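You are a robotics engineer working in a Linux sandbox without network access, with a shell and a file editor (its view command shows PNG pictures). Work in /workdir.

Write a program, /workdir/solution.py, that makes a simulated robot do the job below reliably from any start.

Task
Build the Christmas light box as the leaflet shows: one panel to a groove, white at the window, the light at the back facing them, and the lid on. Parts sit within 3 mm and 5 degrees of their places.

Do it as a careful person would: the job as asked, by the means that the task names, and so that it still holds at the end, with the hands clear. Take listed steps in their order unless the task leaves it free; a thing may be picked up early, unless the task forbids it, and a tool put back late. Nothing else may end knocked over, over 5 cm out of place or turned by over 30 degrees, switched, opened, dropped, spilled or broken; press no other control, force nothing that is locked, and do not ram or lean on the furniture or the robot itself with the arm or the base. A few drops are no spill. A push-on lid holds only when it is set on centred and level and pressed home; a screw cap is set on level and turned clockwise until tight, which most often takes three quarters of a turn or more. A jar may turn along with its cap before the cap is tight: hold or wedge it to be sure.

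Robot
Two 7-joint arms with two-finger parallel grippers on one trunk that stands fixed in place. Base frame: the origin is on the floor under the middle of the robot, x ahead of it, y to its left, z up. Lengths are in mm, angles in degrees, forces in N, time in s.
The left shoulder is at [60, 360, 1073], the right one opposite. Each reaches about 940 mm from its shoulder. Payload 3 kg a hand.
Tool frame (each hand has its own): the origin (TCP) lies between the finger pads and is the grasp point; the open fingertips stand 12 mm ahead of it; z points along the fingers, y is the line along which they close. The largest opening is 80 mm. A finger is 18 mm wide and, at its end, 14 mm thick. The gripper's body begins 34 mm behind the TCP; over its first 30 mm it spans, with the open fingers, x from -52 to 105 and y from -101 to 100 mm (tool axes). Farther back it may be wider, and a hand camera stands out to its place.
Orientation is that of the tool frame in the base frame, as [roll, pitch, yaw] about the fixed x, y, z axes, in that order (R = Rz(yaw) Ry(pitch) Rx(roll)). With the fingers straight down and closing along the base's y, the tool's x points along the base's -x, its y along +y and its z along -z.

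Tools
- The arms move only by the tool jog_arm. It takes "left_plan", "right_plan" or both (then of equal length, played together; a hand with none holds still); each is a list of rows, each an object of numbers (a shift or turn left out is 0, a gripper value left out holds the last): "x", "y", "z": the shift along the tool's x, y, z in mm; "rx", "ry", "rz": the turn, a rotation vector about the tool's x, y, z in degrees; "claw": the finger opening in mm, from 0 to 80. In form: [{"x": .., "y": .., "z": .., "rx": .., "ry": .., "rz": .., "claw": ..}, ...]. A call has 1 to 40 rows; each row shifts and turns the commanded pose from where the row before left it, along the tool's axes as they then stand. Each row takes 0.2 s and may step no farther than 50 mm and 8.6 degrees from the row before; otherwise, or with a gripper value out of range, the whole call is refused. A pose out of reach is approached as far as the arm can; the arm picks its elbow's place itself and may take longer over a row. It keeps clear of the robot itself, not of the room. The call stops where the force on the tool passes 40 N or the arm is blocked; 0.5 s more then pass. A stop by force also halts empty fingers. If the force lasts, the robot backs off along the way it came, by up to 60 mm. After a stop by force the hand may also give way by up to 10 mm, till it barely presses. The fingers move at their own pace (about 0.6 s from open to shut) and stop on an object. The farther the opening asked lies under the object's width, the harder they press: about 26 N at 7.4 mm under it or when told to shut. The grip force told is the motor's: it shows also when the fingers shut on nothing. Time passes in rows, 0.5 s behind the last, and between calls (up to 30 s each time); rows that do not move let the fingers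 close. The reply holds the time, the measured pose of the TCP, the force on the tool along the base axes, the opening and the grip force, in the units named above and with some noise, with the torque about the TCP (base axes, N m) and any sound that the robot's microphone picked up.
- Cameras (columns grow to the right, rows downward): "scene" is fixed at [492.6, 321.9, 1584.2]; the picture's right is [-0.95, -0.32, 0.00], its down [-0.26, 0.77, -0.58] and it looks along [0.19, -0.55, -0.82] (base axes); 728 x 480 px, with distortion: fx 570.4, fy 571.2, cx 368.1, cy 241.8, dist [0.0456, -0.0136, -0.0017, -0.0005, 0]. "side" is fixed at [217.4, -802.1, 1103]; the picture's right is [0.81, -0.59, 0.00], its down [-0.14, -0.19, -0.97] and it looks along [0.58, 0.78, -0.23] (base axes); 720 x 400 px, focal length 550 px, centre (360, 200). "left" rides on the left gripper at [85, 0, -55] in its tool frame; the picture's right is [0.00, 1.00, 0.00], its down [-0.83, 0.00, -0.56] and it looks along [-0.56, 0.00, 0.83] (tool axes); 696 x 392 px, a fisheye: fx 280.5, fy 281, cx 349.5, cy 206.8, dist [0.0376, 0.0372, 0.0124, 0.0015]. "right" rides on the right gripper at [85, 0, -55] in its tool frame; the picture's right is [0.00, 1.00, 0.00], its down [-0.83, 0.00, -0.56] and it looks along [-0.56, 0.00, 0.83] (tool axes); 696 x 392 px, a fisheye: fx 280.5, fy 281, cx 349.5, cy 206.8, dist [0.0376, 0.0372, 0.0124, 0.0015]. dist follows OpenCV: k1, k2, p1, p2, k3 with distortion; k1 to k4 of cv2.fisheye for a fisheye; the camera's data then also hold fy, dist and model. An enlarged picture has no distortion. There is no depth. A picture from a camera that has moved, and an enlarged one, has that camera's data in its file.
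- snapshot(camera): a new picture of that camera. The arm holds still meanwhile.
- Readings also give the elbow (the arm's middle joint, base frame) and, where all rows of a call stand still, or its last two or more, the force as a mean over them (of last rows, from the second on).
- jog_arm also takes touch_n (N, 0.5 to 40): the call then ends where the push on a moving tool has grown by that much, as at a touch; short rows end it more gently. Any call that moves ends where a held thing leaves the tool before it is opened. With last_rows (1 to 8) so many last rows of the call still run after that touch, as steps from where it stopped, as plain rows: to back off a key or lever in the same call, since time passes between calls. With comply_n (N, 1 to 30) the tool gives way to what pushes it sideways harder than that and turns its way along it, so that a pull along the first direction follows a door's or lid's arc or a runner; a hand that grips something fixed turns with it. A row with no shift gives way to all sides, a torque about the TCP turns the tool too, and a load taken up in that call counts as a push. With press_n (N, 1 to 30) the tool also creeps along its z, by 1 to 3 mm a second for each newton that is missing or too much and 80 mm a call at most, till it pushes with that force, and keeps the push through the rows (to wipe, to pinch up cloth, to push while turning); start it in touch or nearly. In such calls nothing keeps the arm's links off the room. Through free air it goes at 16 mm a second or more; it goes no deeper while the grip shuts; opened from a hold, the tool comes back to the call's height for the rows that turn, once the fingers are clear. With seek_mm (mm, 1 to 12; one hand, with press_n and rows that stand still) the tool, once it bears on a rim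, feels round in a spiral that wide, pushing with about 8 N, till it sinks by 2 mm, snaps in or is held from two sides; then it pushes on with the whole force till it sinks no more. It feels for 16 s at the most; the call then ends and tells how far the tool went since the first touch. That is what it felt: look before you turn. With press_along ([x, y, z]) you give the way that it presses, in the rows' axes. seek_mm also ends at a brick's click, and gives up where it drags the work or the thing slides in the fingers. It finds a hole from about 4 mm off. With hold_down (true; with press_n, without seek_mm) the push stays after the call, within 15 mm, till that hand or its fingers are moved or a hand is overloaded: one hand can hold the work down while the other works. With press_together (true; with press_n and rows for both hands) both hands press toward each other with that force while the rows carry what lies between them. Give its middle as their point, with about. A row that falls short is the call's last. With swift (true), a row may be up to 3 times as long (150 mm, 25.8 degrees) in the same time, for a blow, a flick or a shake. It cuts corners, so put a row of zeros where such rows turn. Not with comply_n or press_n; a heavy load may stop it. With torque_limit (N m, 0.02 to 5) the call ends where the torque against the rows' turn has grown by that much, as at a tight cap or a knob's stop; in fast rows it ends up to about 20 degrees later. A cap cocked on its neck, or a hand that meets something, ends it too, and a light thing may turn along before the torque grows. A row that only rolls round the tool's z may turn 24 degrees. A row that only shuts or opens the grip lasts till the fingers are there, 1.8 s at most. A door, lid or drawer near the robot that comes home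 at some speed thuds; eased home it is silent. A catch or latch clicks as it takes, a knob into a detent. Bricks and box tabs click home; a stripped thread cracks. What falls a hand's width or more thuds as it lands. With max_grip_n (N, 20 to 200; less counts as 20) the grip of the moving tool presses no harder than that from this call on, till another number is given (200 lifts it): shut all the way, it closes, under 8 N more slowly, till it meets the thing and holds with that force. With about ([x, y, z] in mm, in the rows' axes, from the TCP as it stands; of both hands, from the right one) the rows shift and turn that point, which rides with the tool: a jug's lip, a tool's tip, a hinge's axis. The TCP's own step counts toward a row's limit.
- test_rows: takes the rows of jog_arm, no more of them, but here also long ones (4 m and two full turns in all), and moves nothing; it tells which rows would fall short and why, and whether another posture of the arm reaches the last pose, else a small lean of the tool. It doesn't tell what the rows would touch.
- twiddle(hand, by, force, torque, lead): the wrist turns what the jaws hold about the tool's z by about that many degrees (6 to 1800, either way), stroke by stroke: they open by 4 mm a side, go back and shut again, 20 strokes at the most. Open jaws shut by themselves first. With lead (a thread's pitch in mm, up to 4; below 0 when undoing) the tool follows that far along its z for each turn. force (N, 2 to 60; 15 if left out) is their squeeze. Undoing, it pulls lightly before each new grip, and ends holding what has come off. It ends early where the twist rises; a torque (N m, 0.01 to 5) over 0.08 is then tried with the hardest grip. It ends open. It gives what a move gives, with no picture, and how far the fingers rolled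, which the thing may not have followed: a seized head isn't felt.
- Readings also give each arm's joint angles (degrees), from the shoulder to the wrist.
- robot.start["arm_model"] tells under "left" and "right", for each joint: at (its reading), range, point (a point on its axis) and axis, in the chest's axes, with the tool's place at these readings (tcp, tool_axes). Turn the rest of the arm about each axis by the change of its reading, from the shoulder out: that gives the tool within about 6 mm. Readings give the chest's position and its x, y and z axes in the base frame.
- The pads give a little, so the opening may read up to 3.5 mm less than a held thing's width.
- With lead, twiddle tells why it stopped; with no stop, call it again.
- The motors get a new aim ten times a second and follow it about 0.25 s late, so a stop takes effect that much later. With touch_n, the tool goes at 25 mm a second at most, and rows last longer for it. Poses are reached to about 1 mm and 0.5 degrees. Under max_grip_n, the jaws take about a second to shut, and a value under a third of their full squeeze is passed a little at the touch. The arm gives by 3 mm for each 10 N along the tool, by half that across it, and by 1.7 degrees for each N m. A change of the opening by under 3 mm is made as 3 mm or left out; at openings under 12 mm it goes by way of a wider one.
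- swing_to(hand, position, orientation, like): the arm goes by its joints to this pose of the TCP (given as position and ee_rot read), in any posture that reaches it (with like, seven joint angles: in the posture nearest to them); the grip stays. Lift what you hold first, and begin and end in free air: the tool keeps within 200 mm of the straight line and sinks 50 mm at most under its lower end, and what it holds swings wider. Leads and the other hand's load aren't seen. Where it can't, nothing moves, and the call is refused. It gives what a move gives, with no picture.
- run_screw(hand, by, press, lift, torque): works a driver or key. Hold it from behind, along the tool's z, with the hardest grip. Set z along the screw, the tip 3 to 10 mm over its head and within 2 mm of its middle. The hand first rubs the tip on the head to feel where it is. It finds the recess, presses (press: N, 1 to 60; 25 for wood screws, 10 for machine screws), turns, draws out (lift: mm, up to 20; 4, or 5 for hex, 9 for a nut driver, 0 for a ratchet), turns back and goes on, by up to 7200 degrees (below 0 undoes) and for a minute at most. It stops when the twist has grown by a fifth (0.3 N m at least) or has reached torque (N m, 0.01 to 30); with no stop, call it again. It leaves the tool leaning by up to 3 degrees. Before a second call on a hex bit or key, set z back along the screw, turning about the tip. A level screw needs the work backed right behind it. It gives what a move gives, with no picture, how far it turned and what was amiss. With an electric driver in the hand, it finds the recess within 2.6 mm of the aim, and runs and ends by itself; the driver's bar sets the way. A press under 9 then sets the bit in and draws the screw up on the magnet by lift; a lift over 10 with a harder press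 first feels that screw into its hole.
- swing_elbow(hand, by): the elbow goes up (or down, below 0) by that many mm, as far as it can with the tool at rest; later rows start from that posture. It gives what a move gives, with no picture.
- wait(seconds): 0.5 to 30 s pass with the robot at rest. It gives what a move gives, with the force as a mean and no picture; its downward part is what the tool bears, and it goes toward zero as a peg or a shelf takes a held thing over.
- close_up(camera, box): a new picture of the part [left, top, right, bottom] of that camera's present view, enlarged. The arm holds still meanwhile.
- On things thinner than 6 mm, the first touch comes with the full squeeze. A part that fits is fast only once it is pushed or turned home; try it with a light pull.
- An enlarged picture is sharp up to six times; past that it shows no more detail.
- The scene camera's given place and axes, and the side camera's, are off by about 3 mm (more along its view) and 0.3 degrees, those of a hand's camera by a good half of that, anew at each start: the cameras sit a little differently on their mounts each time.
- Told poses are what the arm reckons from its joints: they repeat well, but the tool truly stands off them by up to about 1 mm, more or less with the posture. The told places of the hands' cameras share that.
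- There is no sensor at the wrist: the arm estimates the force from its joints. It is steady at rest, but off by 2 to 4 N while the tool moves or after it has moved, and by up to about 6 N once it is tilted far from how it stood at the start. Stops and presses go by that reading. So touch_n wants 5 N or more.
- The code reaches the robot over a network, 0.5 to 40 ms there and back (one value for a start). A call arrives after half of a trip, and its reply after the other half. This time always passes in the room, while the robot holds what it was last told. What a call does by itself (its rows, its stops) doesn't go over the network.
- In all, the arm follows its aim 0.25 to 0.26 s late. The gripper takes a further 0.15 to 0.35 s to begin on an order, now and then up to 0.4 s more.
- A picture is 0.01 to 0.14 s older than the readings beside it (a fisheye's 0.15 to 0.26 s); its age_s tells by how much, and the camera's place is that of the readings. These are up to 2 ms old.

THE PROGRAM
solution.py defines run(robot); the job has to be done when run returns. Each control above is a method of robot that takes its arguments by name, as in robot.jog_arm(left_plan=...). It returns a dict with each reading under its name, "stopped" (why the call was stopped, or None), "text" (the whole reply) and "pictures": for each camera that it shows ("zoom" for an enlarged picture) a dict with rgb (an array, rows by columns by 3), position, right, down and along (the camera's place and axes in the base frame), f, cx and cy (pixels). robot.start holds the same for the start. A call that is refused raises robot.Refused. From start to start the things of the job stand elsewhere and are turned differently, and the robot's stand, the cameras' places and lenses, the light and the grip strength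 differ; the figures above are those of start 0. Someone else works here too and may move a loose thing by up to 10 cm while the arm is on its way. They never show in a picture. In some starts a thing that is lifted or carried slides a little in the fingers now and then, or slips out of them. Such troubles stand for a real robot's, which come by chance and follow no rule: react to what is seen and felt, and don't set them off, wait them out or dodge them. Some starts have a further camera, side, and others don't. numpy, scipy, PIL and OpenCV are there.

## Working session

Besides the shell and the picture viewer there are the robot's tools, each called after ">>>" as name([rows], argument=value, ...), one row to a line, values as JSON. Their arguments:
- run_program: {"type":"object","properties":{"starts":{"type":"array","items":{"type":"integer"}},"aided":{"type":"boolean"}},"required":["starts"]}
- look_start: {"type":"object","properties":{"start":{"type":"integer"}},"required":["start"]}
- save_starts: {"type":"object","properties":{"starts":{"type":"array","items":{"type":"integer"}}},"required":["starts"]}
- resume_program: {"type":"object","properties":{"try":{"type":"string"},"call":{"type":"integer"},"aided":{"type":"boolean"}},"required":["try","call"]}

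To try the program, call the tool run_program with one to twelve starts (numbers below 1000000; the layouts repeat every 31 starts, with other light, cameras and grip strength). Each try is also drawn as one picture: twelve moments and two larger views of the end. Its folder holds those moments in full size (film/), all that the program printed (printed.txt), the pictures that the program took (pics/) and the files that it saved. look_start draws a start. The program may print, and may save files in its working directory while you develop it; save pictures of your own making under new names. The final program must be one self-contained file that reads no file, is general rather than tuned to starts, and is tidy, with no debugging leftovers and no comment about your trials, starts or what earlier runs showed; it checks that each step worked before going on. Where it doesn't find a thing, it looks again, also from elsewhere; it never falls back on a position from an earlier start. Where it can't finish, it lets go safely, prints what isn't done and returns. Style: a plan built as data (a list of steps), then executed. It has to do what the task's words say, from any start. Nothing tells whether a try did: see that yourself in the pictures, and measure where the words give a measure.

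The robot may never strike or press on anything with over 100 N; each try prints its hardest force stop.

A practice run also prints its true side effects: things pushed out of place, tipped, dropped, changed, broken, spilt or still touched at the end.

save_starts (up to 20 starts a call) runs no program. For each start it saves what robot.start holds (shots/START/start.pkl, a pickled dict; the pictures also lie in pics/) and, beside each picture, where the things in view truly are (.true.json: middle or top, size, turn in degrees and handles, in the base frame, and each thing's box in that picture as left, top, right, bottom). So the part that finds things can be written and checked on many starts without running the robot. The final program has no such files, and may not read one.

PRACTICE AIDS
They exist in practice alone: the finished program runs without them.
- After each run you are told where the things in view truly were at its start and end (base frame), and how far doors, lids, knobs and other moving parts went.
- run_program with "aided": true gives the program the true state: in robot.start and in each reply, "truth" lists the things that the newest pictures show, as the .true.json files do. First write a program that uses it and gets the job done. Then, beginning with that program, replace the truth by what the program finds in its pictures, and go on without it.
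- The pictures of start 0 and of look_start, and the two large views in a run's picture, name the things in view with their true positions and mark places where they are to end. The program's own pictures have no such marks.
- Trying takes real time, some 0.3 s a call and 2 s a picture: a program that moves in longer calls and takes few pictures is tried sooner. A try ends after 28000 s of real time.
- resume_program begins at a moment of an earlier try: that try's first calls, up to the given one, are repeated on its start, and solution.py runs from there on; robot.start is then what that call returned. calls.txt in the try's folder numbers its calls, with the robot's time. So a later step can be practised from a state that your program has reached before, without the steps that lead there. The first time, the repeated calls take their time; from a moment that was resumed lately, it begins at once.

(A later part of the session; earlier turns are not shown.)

View /workdir/w/m0.png

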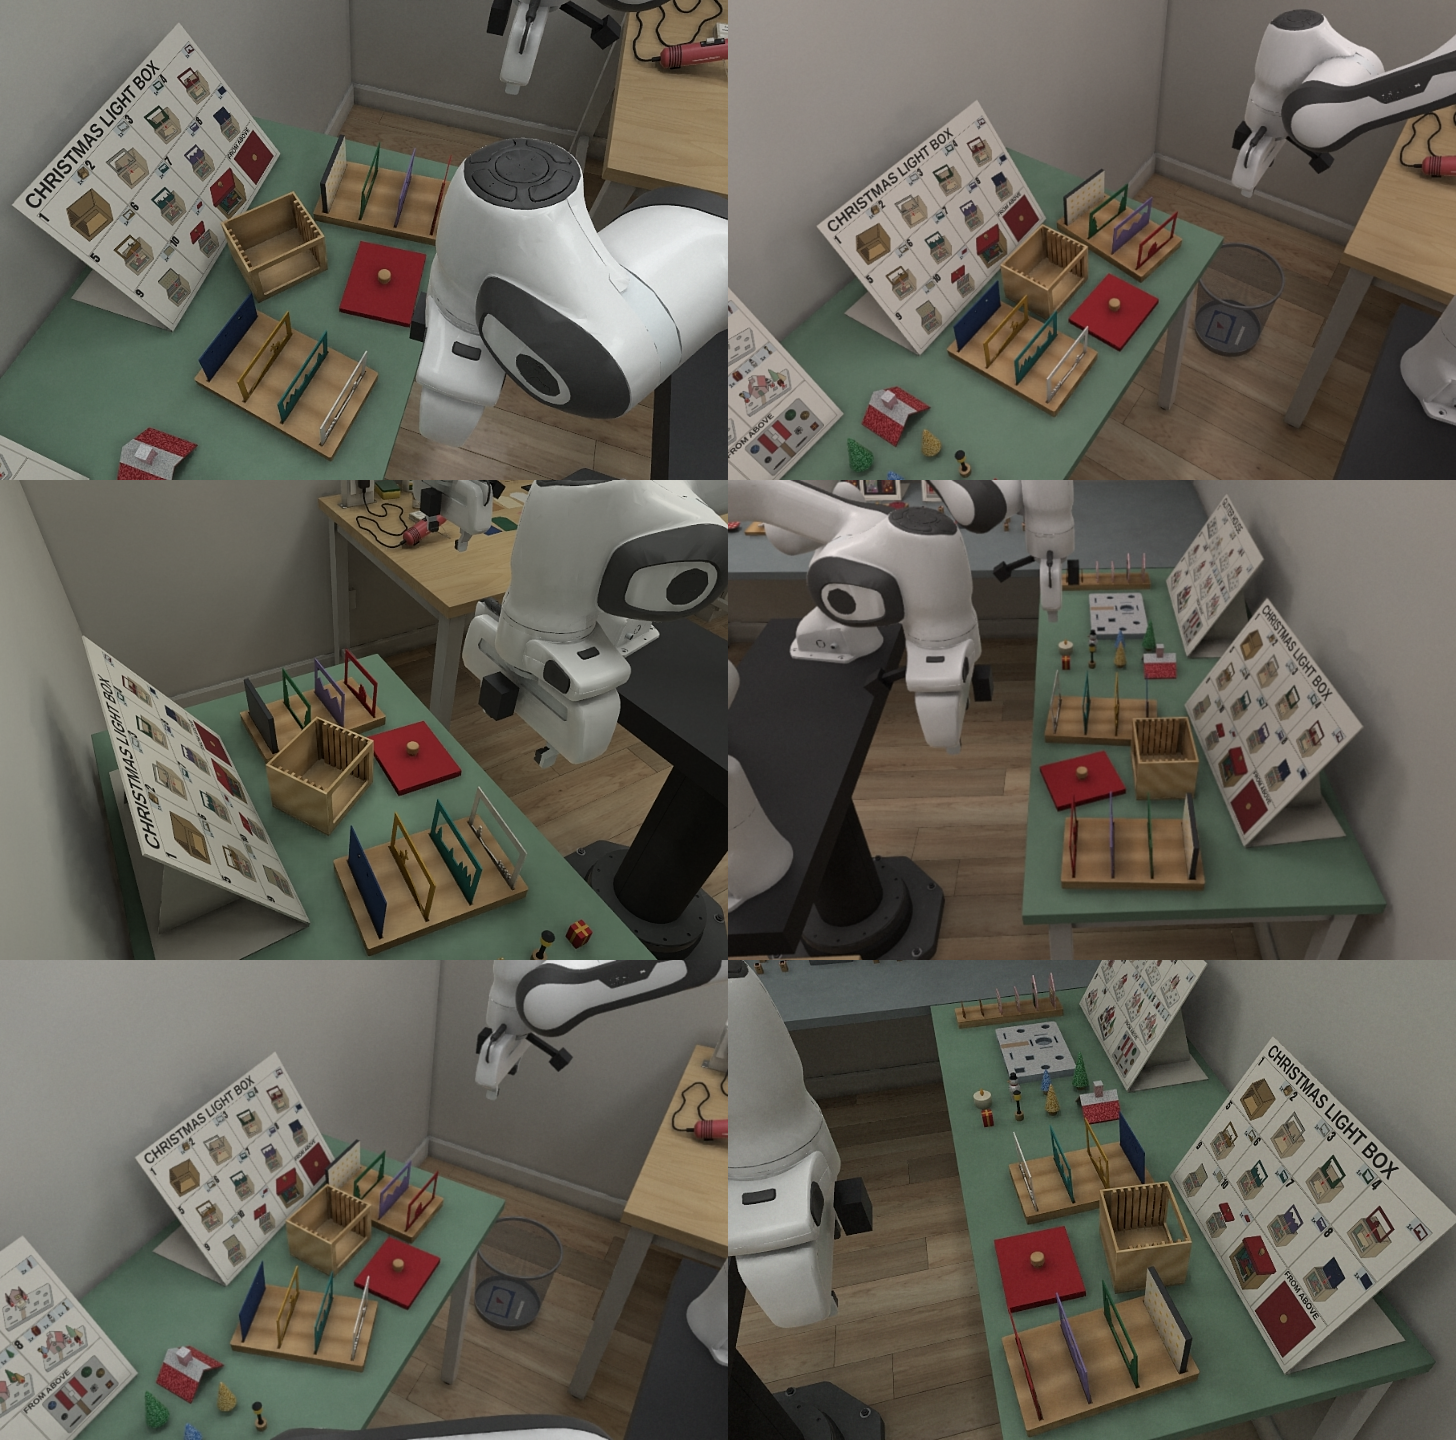

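View /workdir/w/m6.png

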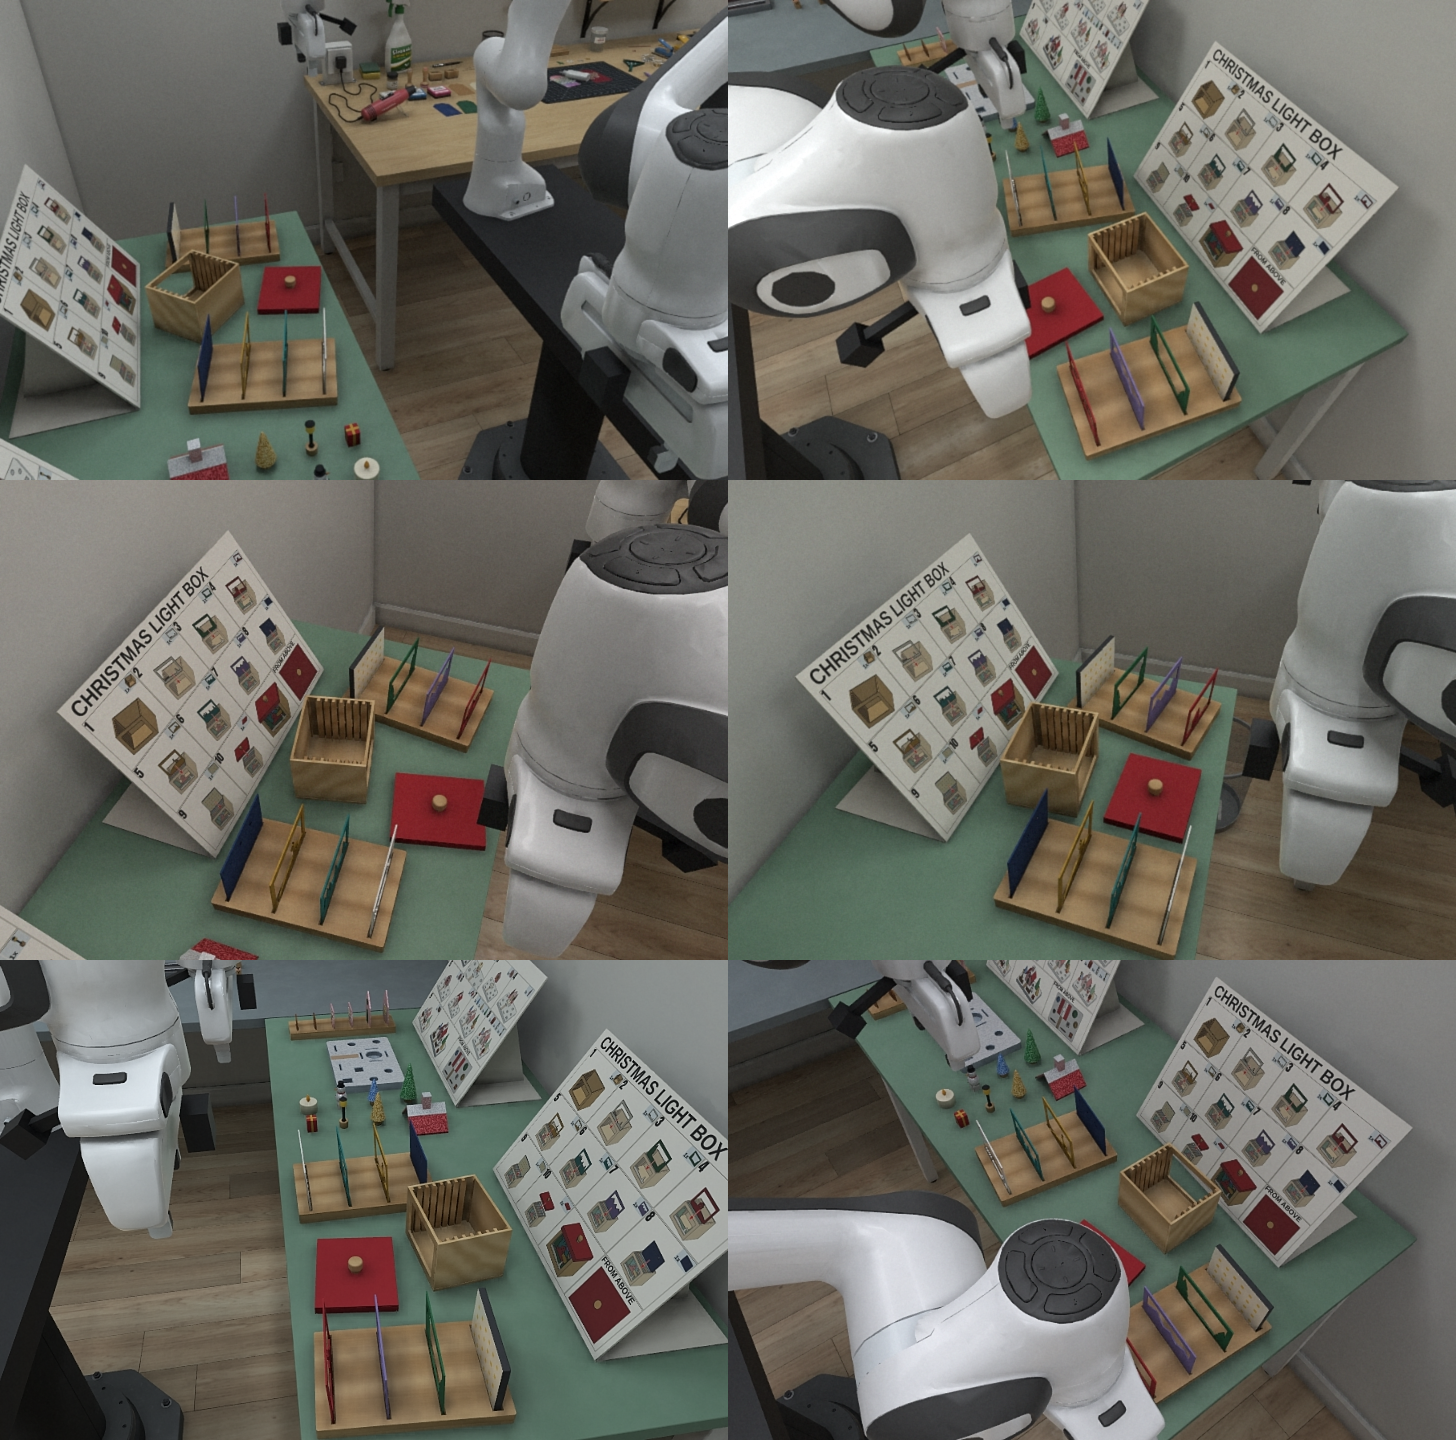

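```bash
cd /workdir; python3 -c "
import pickle,json,glob
for s in range(22):
    d=pickle.load(open(f'shots/{s}/start.pkl','rb'))
    T={}
    for f in glob.glob(f'shots/{s}/pics/*.true.json'):
        for t in json.load(open(f))['things']:
            T[(t['name'],tuple(t['centre']))]=t
    P=d['pictures']
    print('==',s,list(P), 'L',d['left_position'],'R',d['right_position'],d['left_ee_rot'],d['right_ee_rot'], 'sc',P['scene']['position'],P['scene']['along'],P['scene']['f'], P['left']['f'],P['right']['f'])
    print('   ',' | '.join(f\"{t['name'][:15]} {t['centre'][0]:.0f},{t['centre'][1]:.0f} {t['yaw']:.0f}\" for k,t in sorted(T.items()) if any(w in k[0] for w in ['light box','slotted'])))
    print('   ',' '.join(f\"{t['name'].split()[0]}({t['centre'][0]:.0f},{t['centre'][1]:.0f},{t['yaw']:.0f})\" for k,t in sorted(T.items(),key=lambda a:(a[1]['centre'][1]>-150,a[1]['centre'][0])) if 'panel' in k[0]))
"
```

```text
== 0 ['scene', 'right', 'left', 'side'] L [479.9, 66.0, 1040.7] R [506.7, -371.9, 1080.5] [180.0, -0.1, 179.9] [-180.0, 0.0, -180.0] sc [ 492.6  321.9 1584.2] [ 0.186  -0.5476 -0.8158] 570.4 280.5 280.5
    light box case 819,-153 -130 | red light box l 631,-170 -85 | slotted stand 683,-340 -86 | slotted stand 717,43 -100
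    red(582,-347,-86) purple(648,-342,-86) green(714,-337,-86) light(782,-333,-86) white(617,61,-100) teal(682,49,-100) gold(747,38,-100) blue(812,27,-100)
== 1 ['scene', 'right', 'left', 'side'] L [436.5, 544.2, 1024.6] R [470.2, -375.6, 1025.5] [-180.0, 0.0, 179.9] [180.0, 0.0, 180.0] sc [ 269.   495.1 1744.9] [ 0.3623 -0.585  -0.7256] 633.6 280.5 280.5
    light box case 783,-155 -92 | red light box l 635,-173 -93 | slotted stand 733,-357 -100
    red(633,-340,-100) purple(698,-351,-100) green(763,-362,-100) light(831,-373,-100) white(626,4,-90) teal(692,4,-90) gold(758,4,-90) blue(823,4,-90)
== 2 ['scene', 'right', 'left', 'side'] L [654.2, 36.1, 1017.0] R [444.4, -439.4, 1029.3] [180.0, 0.0, 180.0] [180.0, -0.1, 180.0] sc [1021.3  375.1 1440.2] [-0.34   -0.671  -0.6589] 548.1 280.5 280.5
    light box case 808,-201 -148 | red light box l 634,-207 -94 | slotted stand 740,19 -96
    red(653,-380,-88) purple(719,-378,-88) green(784,-376,-88) light(853,-374,-88) white(639,29,-96) teal(705,23,-96) gold(771,16,-96) blue(836,10,-96)
== 3 ['scene', 'right', 'left', 'side'] L [591.6, 22.4, 1034.3] R [467.9, -402.9, 1084.7] [-179.9, 0.0, 180.0] [180.0, 0.0, 180.0] sc [  627.7 -1082.4  1632.3] [ 0.0364  0.776  -0.6297] 633.6 280.5 280.5
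    light box case 800,-165 -90 | red light box l 640,-177 18 | slotted stand 690,5 -96
    red(621,-361,-93) purple(687,-365,-93) green(753,-368,-93) light(822,-372,-93) white(589,16,-96) teal(654,9,-96) gold(720,2,-96) blue(785,-5,-96)
== 4 ['scene', 'right', 'left', 'side'] L [430.6, 557.3, 1045.1] R [561.0, -397.3, 1087.7] [180.0, 0.0, 179.9] [180.0, 0.0, 179.9] sc [ 267.1  579.8 1702. ] [ 0.3733 -0.6362 -0.6752] 633.6 280.5 280.5
    light box case 796,-161 -94 | red light box l 640,-165 -90 | slotted stand 771,-327 -92
    red(670,-323,-92) purple(736,-326,-92) green(801,-328,-92) light(870,-330,-92) white(626,2,-71) teal(688,23,-71) gold(750,45,-71) blue(812,67,-71)
== 5 ['scene', 'right', 'left', 'side'] L [428.4, 561.6, 1089.1] R [414.2, -315.1, 1052.8] [180.0, 0.0, -180.0] [-179.9, 0.0, 179.9] sc [ 558.3 -730.  1488.6] [ 0.1864  0.6847 -0.7046] 592.6 280.5 280.5
    light box case 799,-141 85 | red light box l 633,-123 -90 | slotted stand 680,-308 -86
    red(579,-315,-86) purple(645,-310,-86) green(711,-306,-86) light(779,-301,-86) white(648,50,-87) teal(714,53,-87) gold(780,56,-87) blue(846,59,-87)
== 6 ['scene', 'right', 'left', 'side'] L [435.5, 547.6, 1083.3] R [497.5, -436.3, 1116.8] [180.0, 0.0, 180.0] [179.9, -0.1, 179.9] sc [ 791.9  859.6 1551.7] [-0.2645 -0.7904 -0.5525] 633.6 280.5 280.5
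    light box case 801,-151 46 | red light box l 619,-167 73 | slotted stand 727,-365 -97
    red(627,-353,-97) purple(692,-360,-97) green(758,-368,-97) light(826,-376,-97) white(613,80,-104) teal(677,64,-104) gold(741,48,-104) blue(805,32,-104)
== 7 ['scene', 'right', 'left', 'side'] L [650.7, 38.1, 1012.1] R [491.8, -369.1, 1041.3] [180.0, 0.0, -180.0] [180.0, 0.0, 180.0] sc [ 469.3 -661.7 1512.8] [ 0.2901  0.5849 -0.7575] 538.9 280.5 280.5
    light box case 783,-196 -90 | red light box l 628,-182 -174 | slotted stand 705,-372 -97 | slotted stand 766,42 -105
    red(604,-359,-97) purple(670,-368,-97) green(735,-376,-97) light(803,-385,-97) white(668,68,-105) teal(731,51,-105) gold(795,34,-105) blue(859,17,-105)
== 8 ['scene', 'right', 'left', 'side'] L [523.4, 125.4, 1083.4] R [487.9, -335.9, 1011.2] [-180.0, 0.0, -179.9] [-180.0, 0.2, 179.8] sc [ 579.8  396.2 1523.5] [ 0.2038 -0.6258 -0.7529] 591.8 280.5 280.5
    light box case 812,-147 -78 | red light box l 633,-115 12 | slotted stand 725,-328 -97
    red(624,-315,-97) purple(690,-324,-97) green(755,-332,-97) light(823,-341,-97) white(672,48,-86) teal(738,52,-86) gold(804,56,-86) blue(870,60,-86)
== 9 ['scene', 'right', 'left', 'side'] L [482.0, 53.6, 1035.3] R [474.6, -389.9, 1111.6] [180.0, -0.1, -180.0] [180.0, 0.0, -180.0] sc [ 563.4  406.  1430.9] [ 0.2018 -0.7068 -0.678 ] 569.7 280.5 280.5
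    light box case 795,-169 -89 | red light box l 634,-173 -93 | slotted stand 676,-2 -93
    red(593,-340,-103) purple(658,-356,-103) green(722,-371,-103) light(788,-387,-103) white(575,3,-93) teal(641,0,-93) gold(707,-4,-93) blue(772,-7,-93)
== 10 ['scene', 'right', 'left', 'side'] L [484.3, 38.5, 1038.4] R [443.9, -353.9, 1082.6] [180.0, 0.1, 179.9] [180.0, 0.0, -180.0] sc [ 554.6 -798.6 1427.9] [ 0.1259  0.749  -0.6505] 601.2 280.5 280.5
    light box case 795,-157 -84 | red light box l 638,-179 -97 | slotted stand 679,-368 -94 | slotted stand 683,23 -90
    red(577,-360,-94) purple(643,-365,-94) green(709,-371,-94) light(777,-376,-94) white(581,23,-90) teal(647,23,-90) gold(713,23,-90) blue(779,24,-90)
== 11 ['scene', 'right', 'left', 'side'] L [600.2, -20.9, 1113.9] R [502.2, -468.7, 1013.7] [179.9, -0.1, 179.8] [-180.0, 0.0, 179.9] sc [ 434.9 -594.7 1574.2] [ 0.3317  0.4588 -0.8243] 542.6 280.5 280.5
    light box case 856,-229 91 | red light box l 682,-244 -77 | slotted stand 733,-421 -94 | slotted stand 751,5 -98
    red(632,-413,-94) purple(698,-418,-94) green(763,-424,-94) light(832,-429,-94) white(650,20,-98) teal(716,10,-98) gold(781,1,-98) blue(846,-9,-98)
== 12 ['scene', 'right', 'left', 'side'] L [408.7, 36.1, 1090.8] R [464.2, -347.5, 1046.8] [180.0, 0.0, -180.0] [-180.0, 0.0, -180.0] sc [ 530.5  548.8 1335. ] [ 0.1669 -0.8462 -0.5061] 633.6 280.5 280.5
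    light box case 799,-182 -115 | red light box l 617,-183 11 | slotted stand 753,-357 -91
    red(652,-355,-91) purple(718,-357,-91) green(784,-358,-91) light(852,-360,-91) white(606,12,-89) teal(672,14,-89) gold(738,16,-89) blue(804,17,-89)
== 13 ['scene', 'right', 'left', 'side'] L [527.6, 22.4, 1075.6] R [450.9, -347.9, 1034.4] [180.0, 0.0, 180.0] [-179.9, 0.0, -180.0] sc [ 515.1  293.4 1586.2] [ 0.2857 -0.483  -0.8277] 544.7 280.5 280.5
    light box case 812,-146 -97 | red light box l 633,-153 107 | slotted stand 734,50 -104 | slotted stand 753,-349 -85
    red(651,-357,-85) purple(717,-352,-85) green(783,-347,-85) light(851,-342,-85) white(635,75,-104) teal(699,59,-104) gold(763,43,-104) blue(827,27,-104)
== 14 ['scene', 'right', 'left', 'side'] L [480.8, 62.6, 1015.8] R [462.7, -449.5, 1063.2] [180.0, 0.0, 180.0] [-179.9, -0.1, 180.0] sc [ 499.4  355.7 1539.1] [ 0.2044 -0.6107 -0.765 ] 563.7 280.5 280.5
    light box case 781,-190 78 | red light box l 605,-182 -95 | slotted stand 707,25 -95
    red(634,-368,-87) purple(700,-365,-87) green(766,-361,-87) light(834,-358,-87) white(605,34,-95) teal(671,28,-95) gold(737,22,-95) blue(802,16,-95)
== 15 ['scene', 'right', 'left', 'side'] L [645.2, 113.7, 1054.4] R [472.2, -309.5, 1105.8] [-180.0, 0.0, -180.0] [-180.0, 0.0, 180.0] sc [ 448.8 -572.8 1564.6] [ 0.3449  0.4622 -0.8169] 581.2 280.5 280.5
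    light box case 814,-151 -49 | red light box l 636,-130 -86 | slotted stand 689,54 -97
    red(613,-339,-89) purple(679,-338,-89) green(745,-336,-89) light(813,-335,-89) white(588,66,-97) teal(654,58,-97) gold(719,51,-97) blue(785,43,-97)
== 16 ['scene', 'right', 'left', 'side'] L [437.7, 543.7, 1021.6] R [484.1, -348.5, 1078.8] [-180.0, 0.1, -179.8] [180.0, 0.0, -180.0] sc [ 298.2  589.4 1699.7] [ 0.3304 -0.6526 -0.6819] 633.6 280.5 280.5
    light box case 840,-178 -90 | red light box l 689,-156 -73 | slotted stand 707,-368 -97
    red(606,-355,-97) purple(672,-363,-97) green(737,-371,-97) light(805,-380,-97) white(649,32,-87) teal(715,35,-87) gold(781,38,-87) blue(847,41,-87)
== 17 ['scene', 'right', 'left', 'side'] L [670.6, 134.3, 1044.4] R [483.3, -339.2, 1091.5] [-180.0, 0.1, -180.0] [-180.0, 0.0, -180.0] sc [ 541.  -610.2 1538.3] [ 0.2326  0.5417 -0.8077] 580.8 280.5 280.5
    light box case 784,-163 -92 | red light box l 640,-165 -90 | slotted stand 719,2 -85
    red(624,-327,-91) purple(690,-328,-91) green(756,-330,-91) light(824,-331,-91) white(618,-7,-85) teal(684,-1,-85) gold(750,5,-85) blue(815,11,-85)
== 18 ['scene', 'right', 'left', 'side'] L [484.8, 15.1, 1117.8] R [402.1, -355.1, 1072.8] [-180.0, 0.0, 180.0] [-180.0, 0.0, 180.0] sc [ 489.5 -848.4 1341.3] [ 0.182   0.8234 -0.5375] 609.9 280.5 280.5
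    light box case 790,-141 -105 | red light box l 617,-150 -85 | slotted stand 680,-352 -84
    red(579,-362,-84) purple(645,-356,-84) green(710,-349,-84) light(779,-342,-84) white(644,42,-90) teal(710,42,-90) gold(776,41,-90) blue(842,41,-90)
== 19 ['scene', 'right', 'left', 'side'] L [433.4, 552.5, 1068.9] R [466.1, -426.6, 1012.8] [180.0, 0.0, -180.0] [-180.0, 0.0, -180.0] sc [   8.6  646.1 1431.9] [ 0.6308 -0.5785 -0.5172] 633.6 280.5 280.5
    light box case 795,-160 -29 | red light box l 611,-164 -81 | slotted stand 763,-354 -79
    red(663,-373,-79) purple(728,-361,-79) green(793,-349,-79) light(860,-336,-79) white(594,79,-105) teal(658,62,-105) gold(722,44,-105) blue(785,27,-105)
== 20 ['scene', 'right', 'left', 'side'] L [433.6, 552.5, 1117.6] R [455.9, -444.6, 1108.8] [179.9, 0.0, 180.0] [180.0, -0.1, -180.0] sc [ 267.5  557.6 1745.1] [ 0.3287 -0.6072 -0.7234] 633.6 280.5 280.5
    light box case 797,-145 -82 | red light box l 634,-145 -87
    red(620,-334,-96) purple(686,-341,-96) green(751,-348,-96) light(819,-356,-96) white(620,85,-106) teal(683,66,-106) gold(747,48,-106) blue(810,30,-106)
== 21 ['scene', 'right', 'left', 'side'] L [435.5, 546.4, 1082.6] R [443.8, -412.1, 1053.3] [-179.9, 0.0, -179.8] [-180.0, 0.0, -180.0] sc [ 267.3  555.3 1727.5] [ 0.3539 -0.6242 -0.6965] 633.6 280.5 280.5
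    light box case 790,-167 -176 | red light box l 641,-181 -92 | slotted stand 710,-366 -79
    red(611,-386,-79) purple(676,-373,-79) green(740,-361,-79) light(808,-348,-79) white(652,23,-76) teal(716,39,-76) gold(780,55,-76) blue(844,71,-76)
```

```bash
cd /workdir; cat > solution.py <<'E'
import numpy as np, cv2, json
def run(robot):
    for k,v in robot.start.items():
        if k not in('pictures','text','arm_model'): print(k,v)
    r=robot.close_up(camera='side',box=[425,105,665,325])
    print(r['text']); print({k:v for k,v in r['pictures']['zoom'].items() if k!='rgb'}, r['pictures']['zoom']['rgb'].shape)
    for b in ([430,130,545,210],[540,130,655,210],[425,180,540,260],[530,190,645,270],[520,240,635,320],[375,205,475,305]):
        r=robot.close_up(camera='side',box=b)
    for b in ([10,20,290,330],[215,185,335,310],[335,235,435,330],[190,290,385,465],[310,130,455,250]):
        r=robot.close_up(camera='scene',box=b)
        print({k:v for k,v in r['pictures']['zoom'].items() if k!='rgb'}, r['pictures']['zoom']['rgb'].shape)
E
```

```text
(no output)
```

>>> run_program(starts=[0], aided=true)

```text
start 0: the program ran to its end; ended at 0 s after 12 calls; force stops 0; side effects: none; picture: runs/003_start0/film.png
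truly, at the start (base frame, mm): light box case middle [819.0, -153.0, 789.0], turned -130.0 degrees; white snowman panel middle [617.0, 61.0, 793.0], turned -100.0 degrees; green fir panel middle [714.0, -337.0, 793.0], turned -86.0 degrees; red cottage panel middle [582.0, -347.0, 793.0], turned -86.0 degrees; gold deer panel middle [747.0, 38.0, 793.0], turned -100.0 degrees; teal forest panel middle [682.0, 49.0, 793.0], turned -100.0 degrees; purple mountain panel middle [648.0, -342.0, 793.0], turned -86.0 degrees; blue sky panel middle [812.0, 27.0, 793.0], turned -100.0 degrees; light panel middle [782.0, -333.0, 793.0], turned -86.0 degrees; red light box lid middle [631.0, -170.0, 757.0], turned -85.0 degrees; tiny present middle [610.0, 230.0, 754.0], turned -90.0 degrees; model lamp post middle [675.0, 230.0, 775.0], turned -90.0 degrees; slotted stand middle [683.0, -340.0, 750.0], turned -86.0 degrees; slotted stand middle [717.0, 43.0, 750.0], turned -100.0 degrees; battery tea light middle [610.0, 300.0, 760.0], turned -90.0 degrees; gold tree middle [745.0, 230.0, 777.0], turned -90.0 degrees
truly, at the end (base frame, mm): light box case middle [819.0, -153.0, 789.0], turned -130.0 degrees; white snowman panel middle [617.0, 61.0, 793.0], turned -100.0 degrees; green fir panel middle [714.0, -337.0, 793.0], turned -86.0 degrees; red cottage panel middle [582.0, -347.0, 793.0], turned -86.0 degrees; gold deer panel middle [747.0, 38.0, 793.0], turned -100.0 degrees; teal forest panel middle [682.0, 49.0, 793.0], turned -100.0 degrees; purple mountain panel middle [648.0, -342.0, 793.0], turned -86.0 degrees; blue sky panel middle [812.0, 27.0, 793.0], turned -100.0 degrees; light panel middle [782.0, -333.0, 793.0], turned -86.0 degrees; red light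 box lid middle [631.0, -170.0, 757.0], turned -85.0 degrees; tiny present middle [610.0, 230.0, 754.0], turned -90.0 degrees; model lamp post middle [675.0, 230.0, 775.0], turned -90.0 degrees; slotted stand middle [683.0, -340.0, 750.0], turned -86.0 degrees; slotted stand middle [717.0, 43.0, 750.0], turned -100.0 degrees; battery tea light middle [610.0, 300.0, 760.0], turned -90.0 degrees; gold tree middle [745.0, 230.0, 777.0], turned -90.0 degrees
170.0, 757.0], 'size': [141.0, 120.0, 34.0], 'yaw': -85.0, 'tilt': 0, 'foot_top_z': [740.0, 774.0]}, {'name': 'tiny present', 'centre': [610.0, 230.0, 754.0], 'size': [20.0, 20.0, 28.0], 'yaw': -90.0, 'tilt': 0, 'foot_top_z': [740.0, 768.0]}, {'name': 'model lamp post', 'centre': [675.0, 230.0, 775.0], 'size': [18.0, 18.0, 70.0], 'yaw': -90.0, 'tilt': 0, 'foot_top_z': [740.0, 810.0]}, {'name': 'slotted stand', 'centre': [683.0, -340.0, 750.0], 'size': [142.0, 240.0, 20.0], 'yaw': -86.0, 'tilt': 0, 'foot_top_z': [740.0, 760.0]}, {'name': 'slotted stand', 'centre': [717.0, 43.0, 750.0], 'size': [142.0, 240.0, 20.0], 'yaw': -100.0, 'tilt': 0, 'foot_top_z': [740.0, 760.0]}, {'name': 'battery tea light', 'centre': [610.0, 300.0, 760.0], 'size': [37.0, 37.0, 40.0], 'yaw': -90.0, 'tilt': 0, 'foot_top_z': [740.0, 780.0]}, {'name': 'gold tree', 'centre': [745.0, 230.0, 777.0], 'size': [30.0, 30.0, 74.0], 'yaw': -90.0, 'tilt': 0, 'foot_top_z': [740.0, 814.0]}]
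1.82 times; it has an f, cx and cy of its own
{'position': array([ 217.4, -802.1, 1103. ]), 'right': array([ 0.8063, -0.5915,  0.    ]), 'down': array([-0.1359, -0.1852, -0.9733]), 'along': array([ 0.5757,  0.7847, -0.2297]), 'f': 999.1, 'cx': 65.5, 'cy': 172.7, 'age_s': 0.045} (400, 720, 3)
{'position': array([ 492.6,  321.9, 1584.2]), 'right': array([-0.9469, -0.3216,  0.    ]), 'down': array([-0.2624,  0.7724, -0.5784]), 'along': array([ 0.186 , -0.5476, -0.8158]), 'f': 888.5, 'cx': 567.8, 'cy': 341.7, 'age_s': 0.06} (479, 728, 3)
{'position': array([ 492.6,  321.9, 1584.2]), 'right': array([-0.9469, -0.3216,  0.    ]), 'down': array([-0.2624,  0.7724, -0.5784]), 'along': array([ 0.186 , -0.5476, -0.8158]), 'f': 2189.1, 'cx': 720.2, 'cy': 217.4, 'age_s': 0.09} (479, 728, 3)
{'position': array([ 492.6,  321.9, 1584.2]), 'right': array([-0.9469, -0.3216,  0.    ]), 'down': array([-0.2624,  0.7724, -0.5784]), 'along': array([ 0.186 , -0.5476, -0.8158]), 'f': 2881.3, 'cx': 278.7, 'cy': 34.2, 'age_s': 0.063} (479, 728, 3)
{'position': array([ 492.6,  321.9, 1584.2]), 'right': array([-0.9469, -0.3216,  0.    ]), 'down': array([-0.2624,  0.7724, -0.5784]), 'along': array([ 0.186 , -0.5476, -0.8158]), 'f': 1571.8, 'cx': 584.9, 'cy': -132.5, 'age_s': 0.037} (479, 728, 3)
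{'position': array([ 492.6,  321.9, 1584.2]), 'right': array([-0.9469, -0.3216,  0.    ]), 'down': array([-0.2624,  0.7724, -0.5784]), 'along': array([ 0.186 , -0.5476, -0.8158]), 'f': 2284.2, 'cx': 306.3, 'cy': 445.9, 'age_s': 0.067} (479, 728, 3)
```

```bash
cd /workdir; ls runs/003_start0 runs/003_start0/pics; cat runs/003_start0/calls.txt; python3 -c "
import cv2,numpy as np,glob
fs=sorted(glob.glob('runs/003_start0/pics/*zoom*.png'));print(fs)
ims=[cv2.imread(f) for f in fs]
cv2.imwrite('w/a.png',np.vstack([np.hstack(ims[1:3]),np.hstack(ims[3:5]),np.hstack(ims[5:7])]))
cv2.imwrite('w/b.png',np.vstack([np.hstack(ims[8:10]),np.hstack(ims[10:12])]))
"
```

```text
runs/003_start0:
calls.txt
film
film.png
pics
printed.txt
solution.py

runs/003_start0/pics:
000_left.json
000_left.png
000_right.json
000_right.png
000_scene.json
000_scene.png
000_side.json
000_side.png
001_zoom.json
001_zoom.png
002_zoom.json
002_zoom.png
003_zoom.json
003_zoom.png
004_zoom.json
004_zoom.png
005_zoom.json
005_zoom.png
006_zoom.json
006_zoom.png
007_zoom.json
007_zoom.png
008_zoom.json
008_zoom.png
009_zoom.json
009_zoom.png
010_zoom.json
010_zoom.png
011_zoom.json
011_zoom.png
012_zoom.json
012_zoom.png
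1 0.1 s close_up
2 0.1 s close_up
3 0.1 s close_up
4 0.2 s close_up
5 0.2 s close_up
6 0.2 s close_up
7 0.3 s close_up
8 0.3 s close_up
9 0.3 s close_up
10 0.4 s close_up
11 0.4 s close_up
12 0.5 s close_up
['runs/003_start0/pics/001_zoom.png', 'runs/003_start0/pics/002_zoom.png', 'runs/003_start0/pics/003_zoom.png', 'runs/003_start0/pics/004_zoom.png', 'runs/003_start0/pics/005_zoom.png', 'runs/003_start0/pics/006_zoom.png', 'runs/003_start0/pics/007_zoom.png', 'runs/003_start0/pics/008_zoom.png', 'runs/003_start0/pics/009_zoom.png', 'runs/003_start0/pics/010_zoom.png', 'runs/003_start0/pics/011_zoom.png', 'runs/003_start0/pics/012_zoom.png']
```

View /workdir/w/a.png

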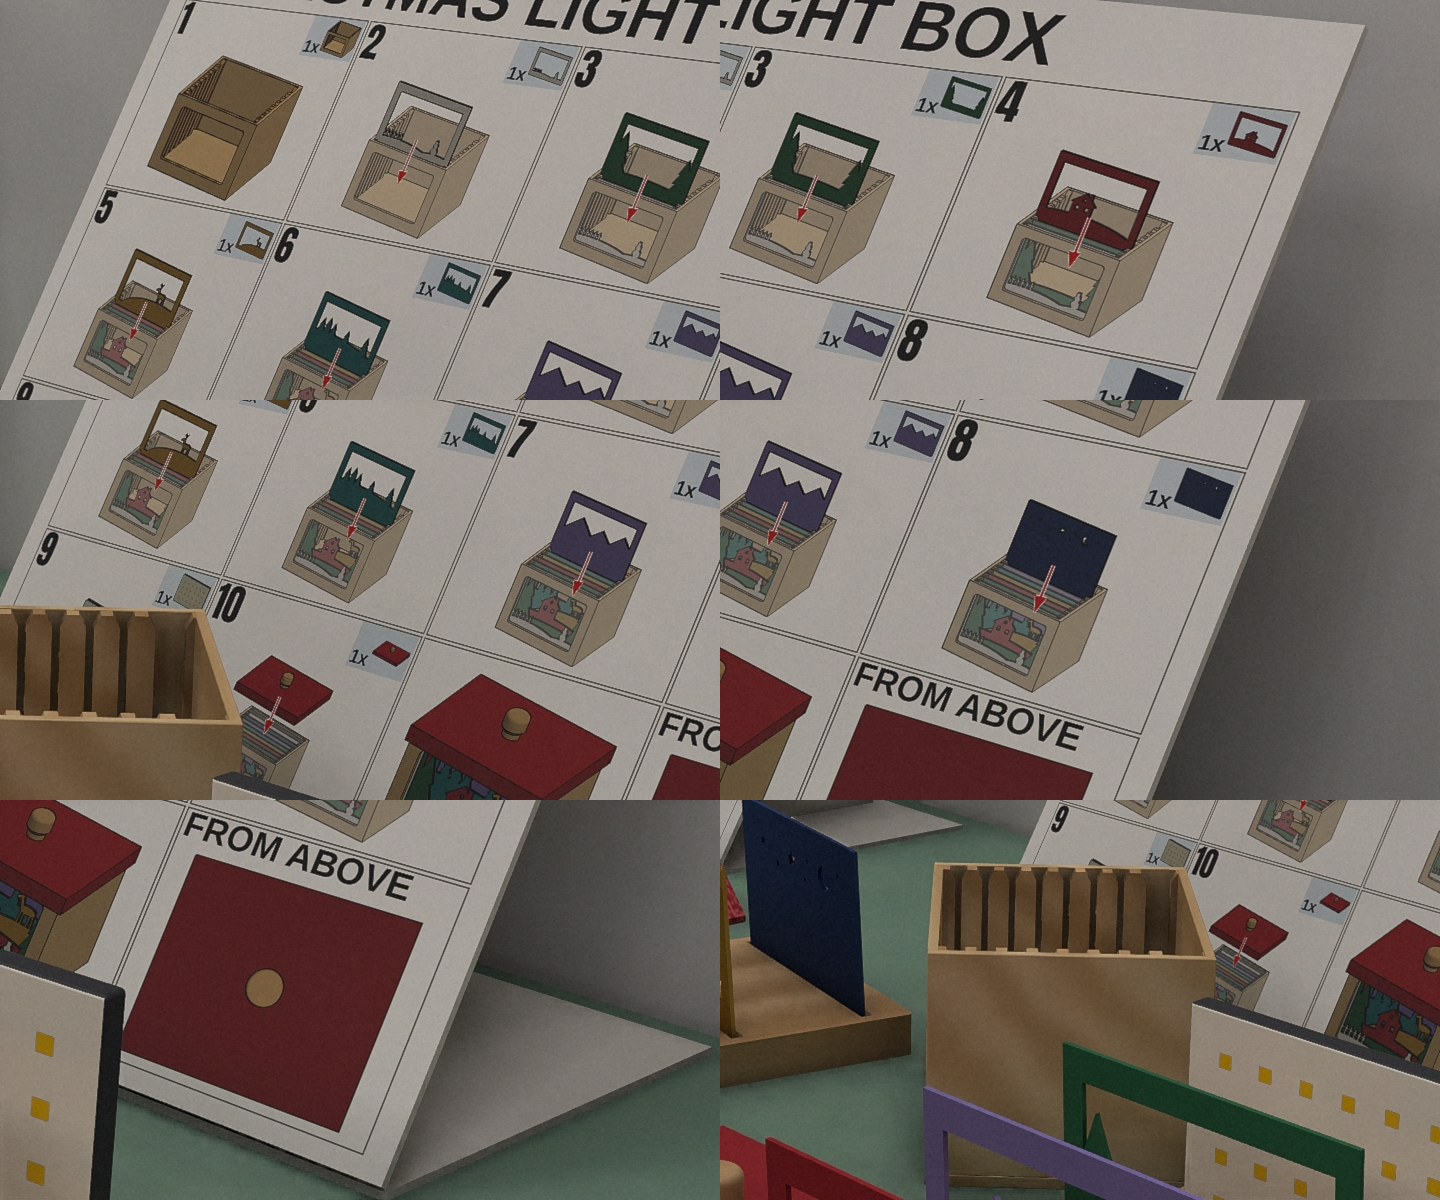

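View /workdir/w/b.png

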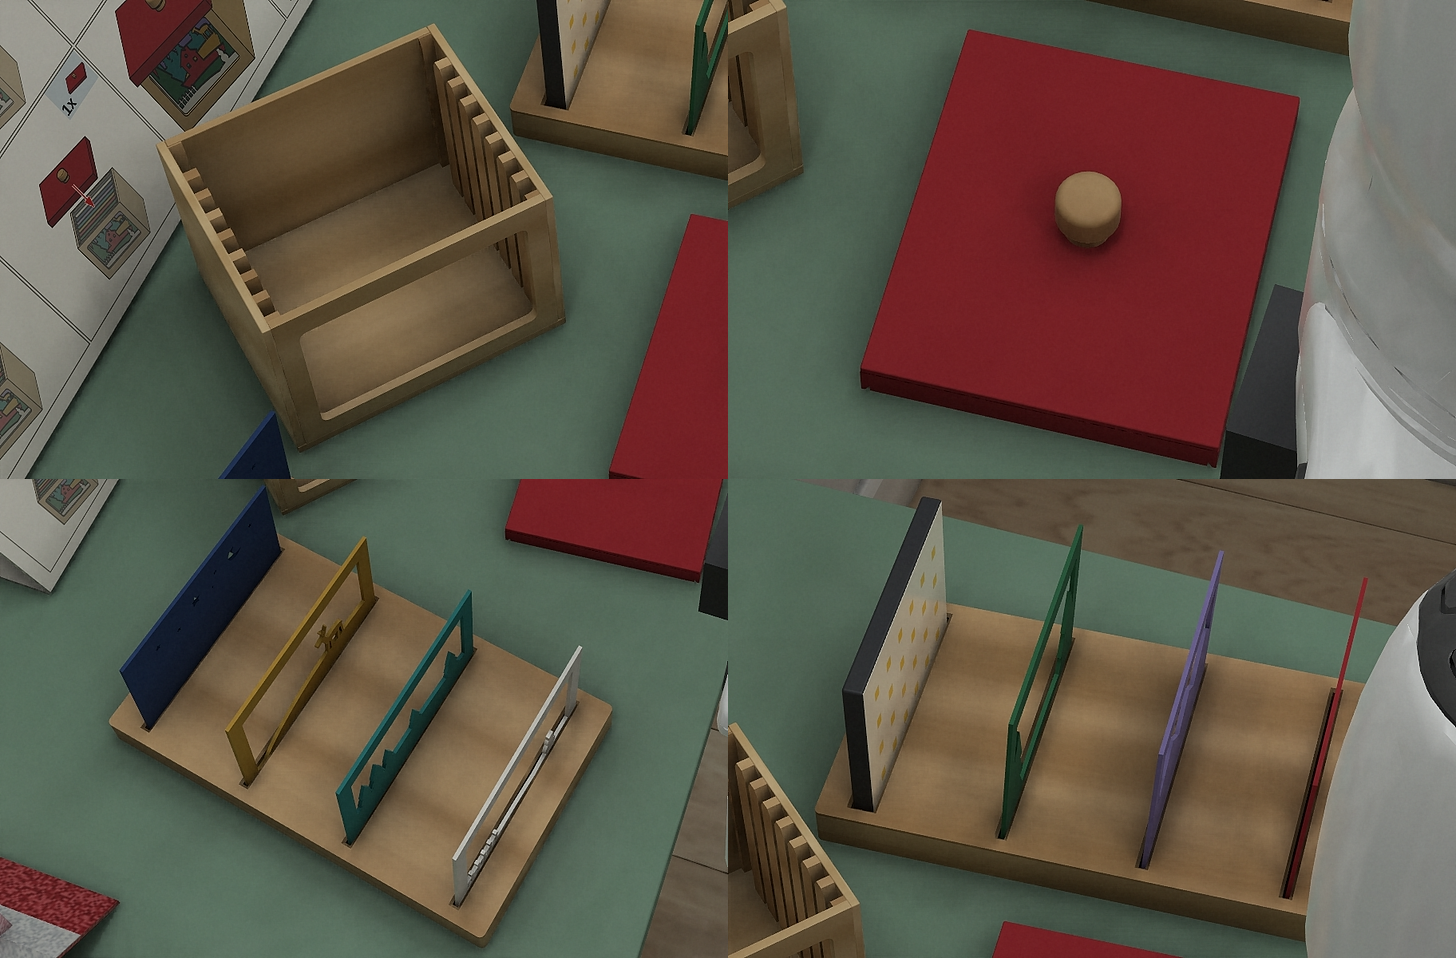

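View /workdir/runs/003_start0/film.png

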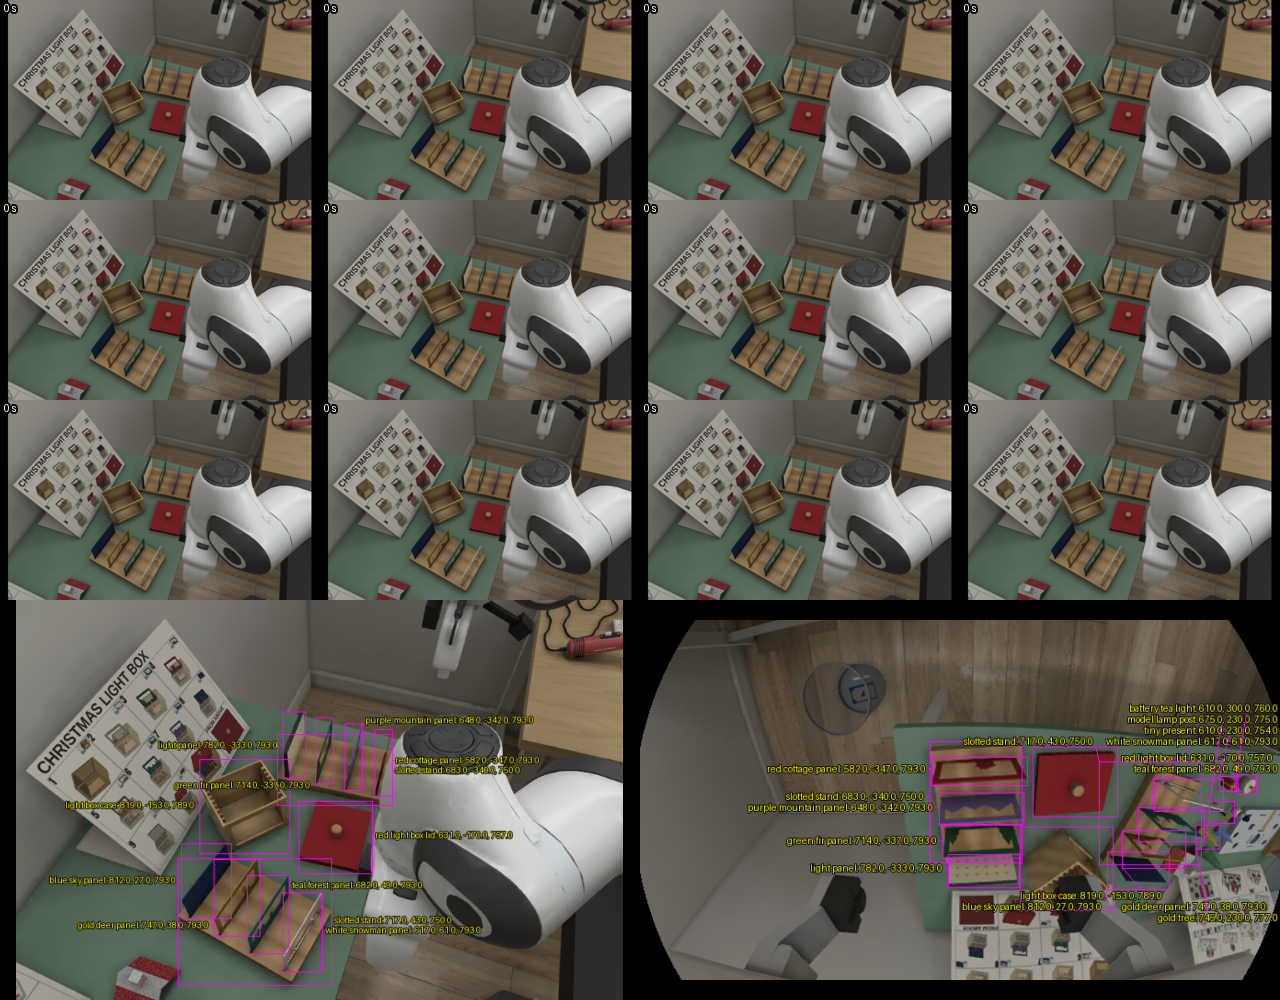

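```bash
cd /workdir; mkdir -p dev; cat > dev/base.py <<'E'
import numpy as np, cv2, json, pickle, time
from scipy.spatial.transform import Rotation as Rot
np.set_printoptions(precision=2,suppress=True,linewidth=200)
def rotv(v): return Rot.from_rotvec(np.asarray(v,float),degrees=True).as_matrix()
def rpy(a): return Rot.from_euler('xyz',a,degrees=True).as_matrix()
def pose(r,h): return np.array(r[h+'_position'],float), rpy(r[h+'_ee_rot'])
def down(yaw):
    c,s=np.cos(np.radians(yaw)),np.sin(np.radians(yaw))
    return np.array([[c,s,0],[s,-c,0],[0,0,-1.]])
def rows_between(p0,R0,p1,R1,step=40,turn=8):
    rv=Rot.from_matrix(R0.T@R1).as_rotvec(degrees=True)
    n=max(1,int(np.ceil(np.linalg.norm(p1-p0)/step)),int(np.ceil(np.linalg.norm(rv)/turn)))
    out=[];R=R0
    for i in range(n):
        d=R.T@(p1-p0)/n
        out.append(dict(x=d[0],y=d[1],z=d[2],rx=rv[0]/n,ry=rv[1]/n,rz=rv[2]/n))
        R=R@rotv(rv/n)
    return [{k:float(v) for k,v in r.items()} for r in out]
class Bot:
    def __init__(s,robot): s.robot=robot; s.r=robot.start
    def jog(s,h,rows,**k):
        r=s.robot.jog_arm(**{h+'_plan':rows},**k); s.r=r; return r
    def go(s,h,p,R,claw=None,step=40,turn=8,**k):
        p=np.array(p,float)
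        rows=rows_between(*pose(s.r,h),p,R,step,turn)
        if claw is not None: rows[0]['claw']=claw
        for i in range(0,len(rows),40):
            r=s.jog(h,rows[i:i+40],**k)
        q,Q=pose(r,h)
        print(f"go {h} t={r['time']} to {p} err {q-p} rot {Rot.from_matrix(Q@R.T).as_rotvec(degrees=True)} F {r[h+'_contact_force']} w {r[h+'_width']} stop {r['stopped']} q {r[h+'_joint angles']} pics {list(r.get('pictures',{}))}")
        return r
E
cat > dev/kin.py <<'E'
import numpy as np, pickle
from scipy.spatial.transform import Rotation as Rot
d=pickle.load(open('/workdir/shots/0/start.pkl','rb'))
def rod(a,t):
    K=np.array([[0,-a[2],a[1]],[a[2],0,-a[0]],[-a[1],a[0],0]]);return np.eye(3)+np.sin(t)*K+(1-np.cos(t))*K@K
def fk(m,q):
    R=np.eye(3);t=np.zeros(3);P=[];A=[]
    for i in range(7):
        a=np.array(m['axis'][i]);a=a/np.linalg.norm(a);p=np.array(m['point'][i])
        P.append(R@p+t);A.append(R@a)
        Ri=rod(a,np.radians(q[i]-m['at'][i]));t=t+R@(p-Ri@p);R=R@Ri
    return R@np.array(m['tcp'])+t,R@np.array(m['tool_axes']).T,np.array(P),np.array(A)
if __name__=='__main__':
    np.set_printoptions(precision=2,suppress=True)
    for h in('left','right'):
        p,R,P,A=fk(d['arm_model'][h],np.zeros(7));print(h,p,R,P,A,sep='\n')
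E
python3 dev/kin.py
cat > dev/e1.py <<'E'
def run(robot):
    b=Bot(robot)
    T={t['name']:t for t in robot.start['truth']}
    c=np.array(T['light box case']['centre'])
    r=b.go('right',[650,-250,1000],down(180)); print(r['text']); print([k for k in r])
    r=b.go('right',[c[0],c[1],960],down(-90))
    robot.snapshot(camera='right')
    r=robot.close_up(camera='right',box=[230,200,470,392]); print(r['text'],[k for k in r])
    r=b.go('right',[c[0],c[1],900],down(-90),claw=0)
    r=robot.close_up(camera='right',box=[200,150,500,392])
    r=robot.close_up(camera='right',box=[270,300,430,392])
    r=robot.close_up(camera='right',box=[270,170,430,260])
    r=b.go('right',[c[0],c[1],960],down(-90),claw=80)
    for x in (820,840,850,860,870):
        r=b.go('right',[x,-360,900],down(-90)); print(r['text'][-300:] if r['stopped'] else '')
    robot.snapshot(camera='scene');robot.snapshot(camera='side')
    r=b.go('right',[780,-200,960],down(180))
    robot.snapshot(camera='right')
E
cat dev/base.py dev/e1.py > solution.py
```

```text
left
[-28.07 360.   907.09]
[[ 1.  0. -0.]
 [-0.  1. -0.]
 [ 0.  0.  1.]]
[[ 60.   360.     0.  ]
 [ 60.   360.     0.  ]
 [ 59.95 360.01 315.98]
 [142.47 360.   316.05]
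 [ 59.95 359.95 700.1 ]
 [ 59.95 359.95 700.1 ]
 [-28.05 359.96 807.09]]
[[ 0.  0. -1.]
 [-0.  1.  0.]
 [ 0.  0. -1.]
 [ 0.  1.  0.]
 [-0.  0. -1.]
 [-0.  1.  0.]
 [ 0.  0. -1.]]
right
[ -27.98 -360.03  907.03]
[[ 1. -0. -0.]
 [ 0.  1. -0.]
 [ 0.  0.  1.]]
[[  60.   -360.      0.  ]
 [  60.   -360.      0.  ]
 [  59.98 -360.03  316.03]
 [ 142.51 -360.    315.98]
 [  59.99 -360.02  699.99]
 [  59.99 -360.02  699.99]
 [ -28.01 -359.99  807.03]]
[[ 0.  0.  1.]
 [ 0.  1.  0.]
 [ 0.  0.  1.]
 [-0.  1.  0.]
 [-0.  0.  1.]
 [-0.  1.  0.]
 [-0. -0.  1.]]
```

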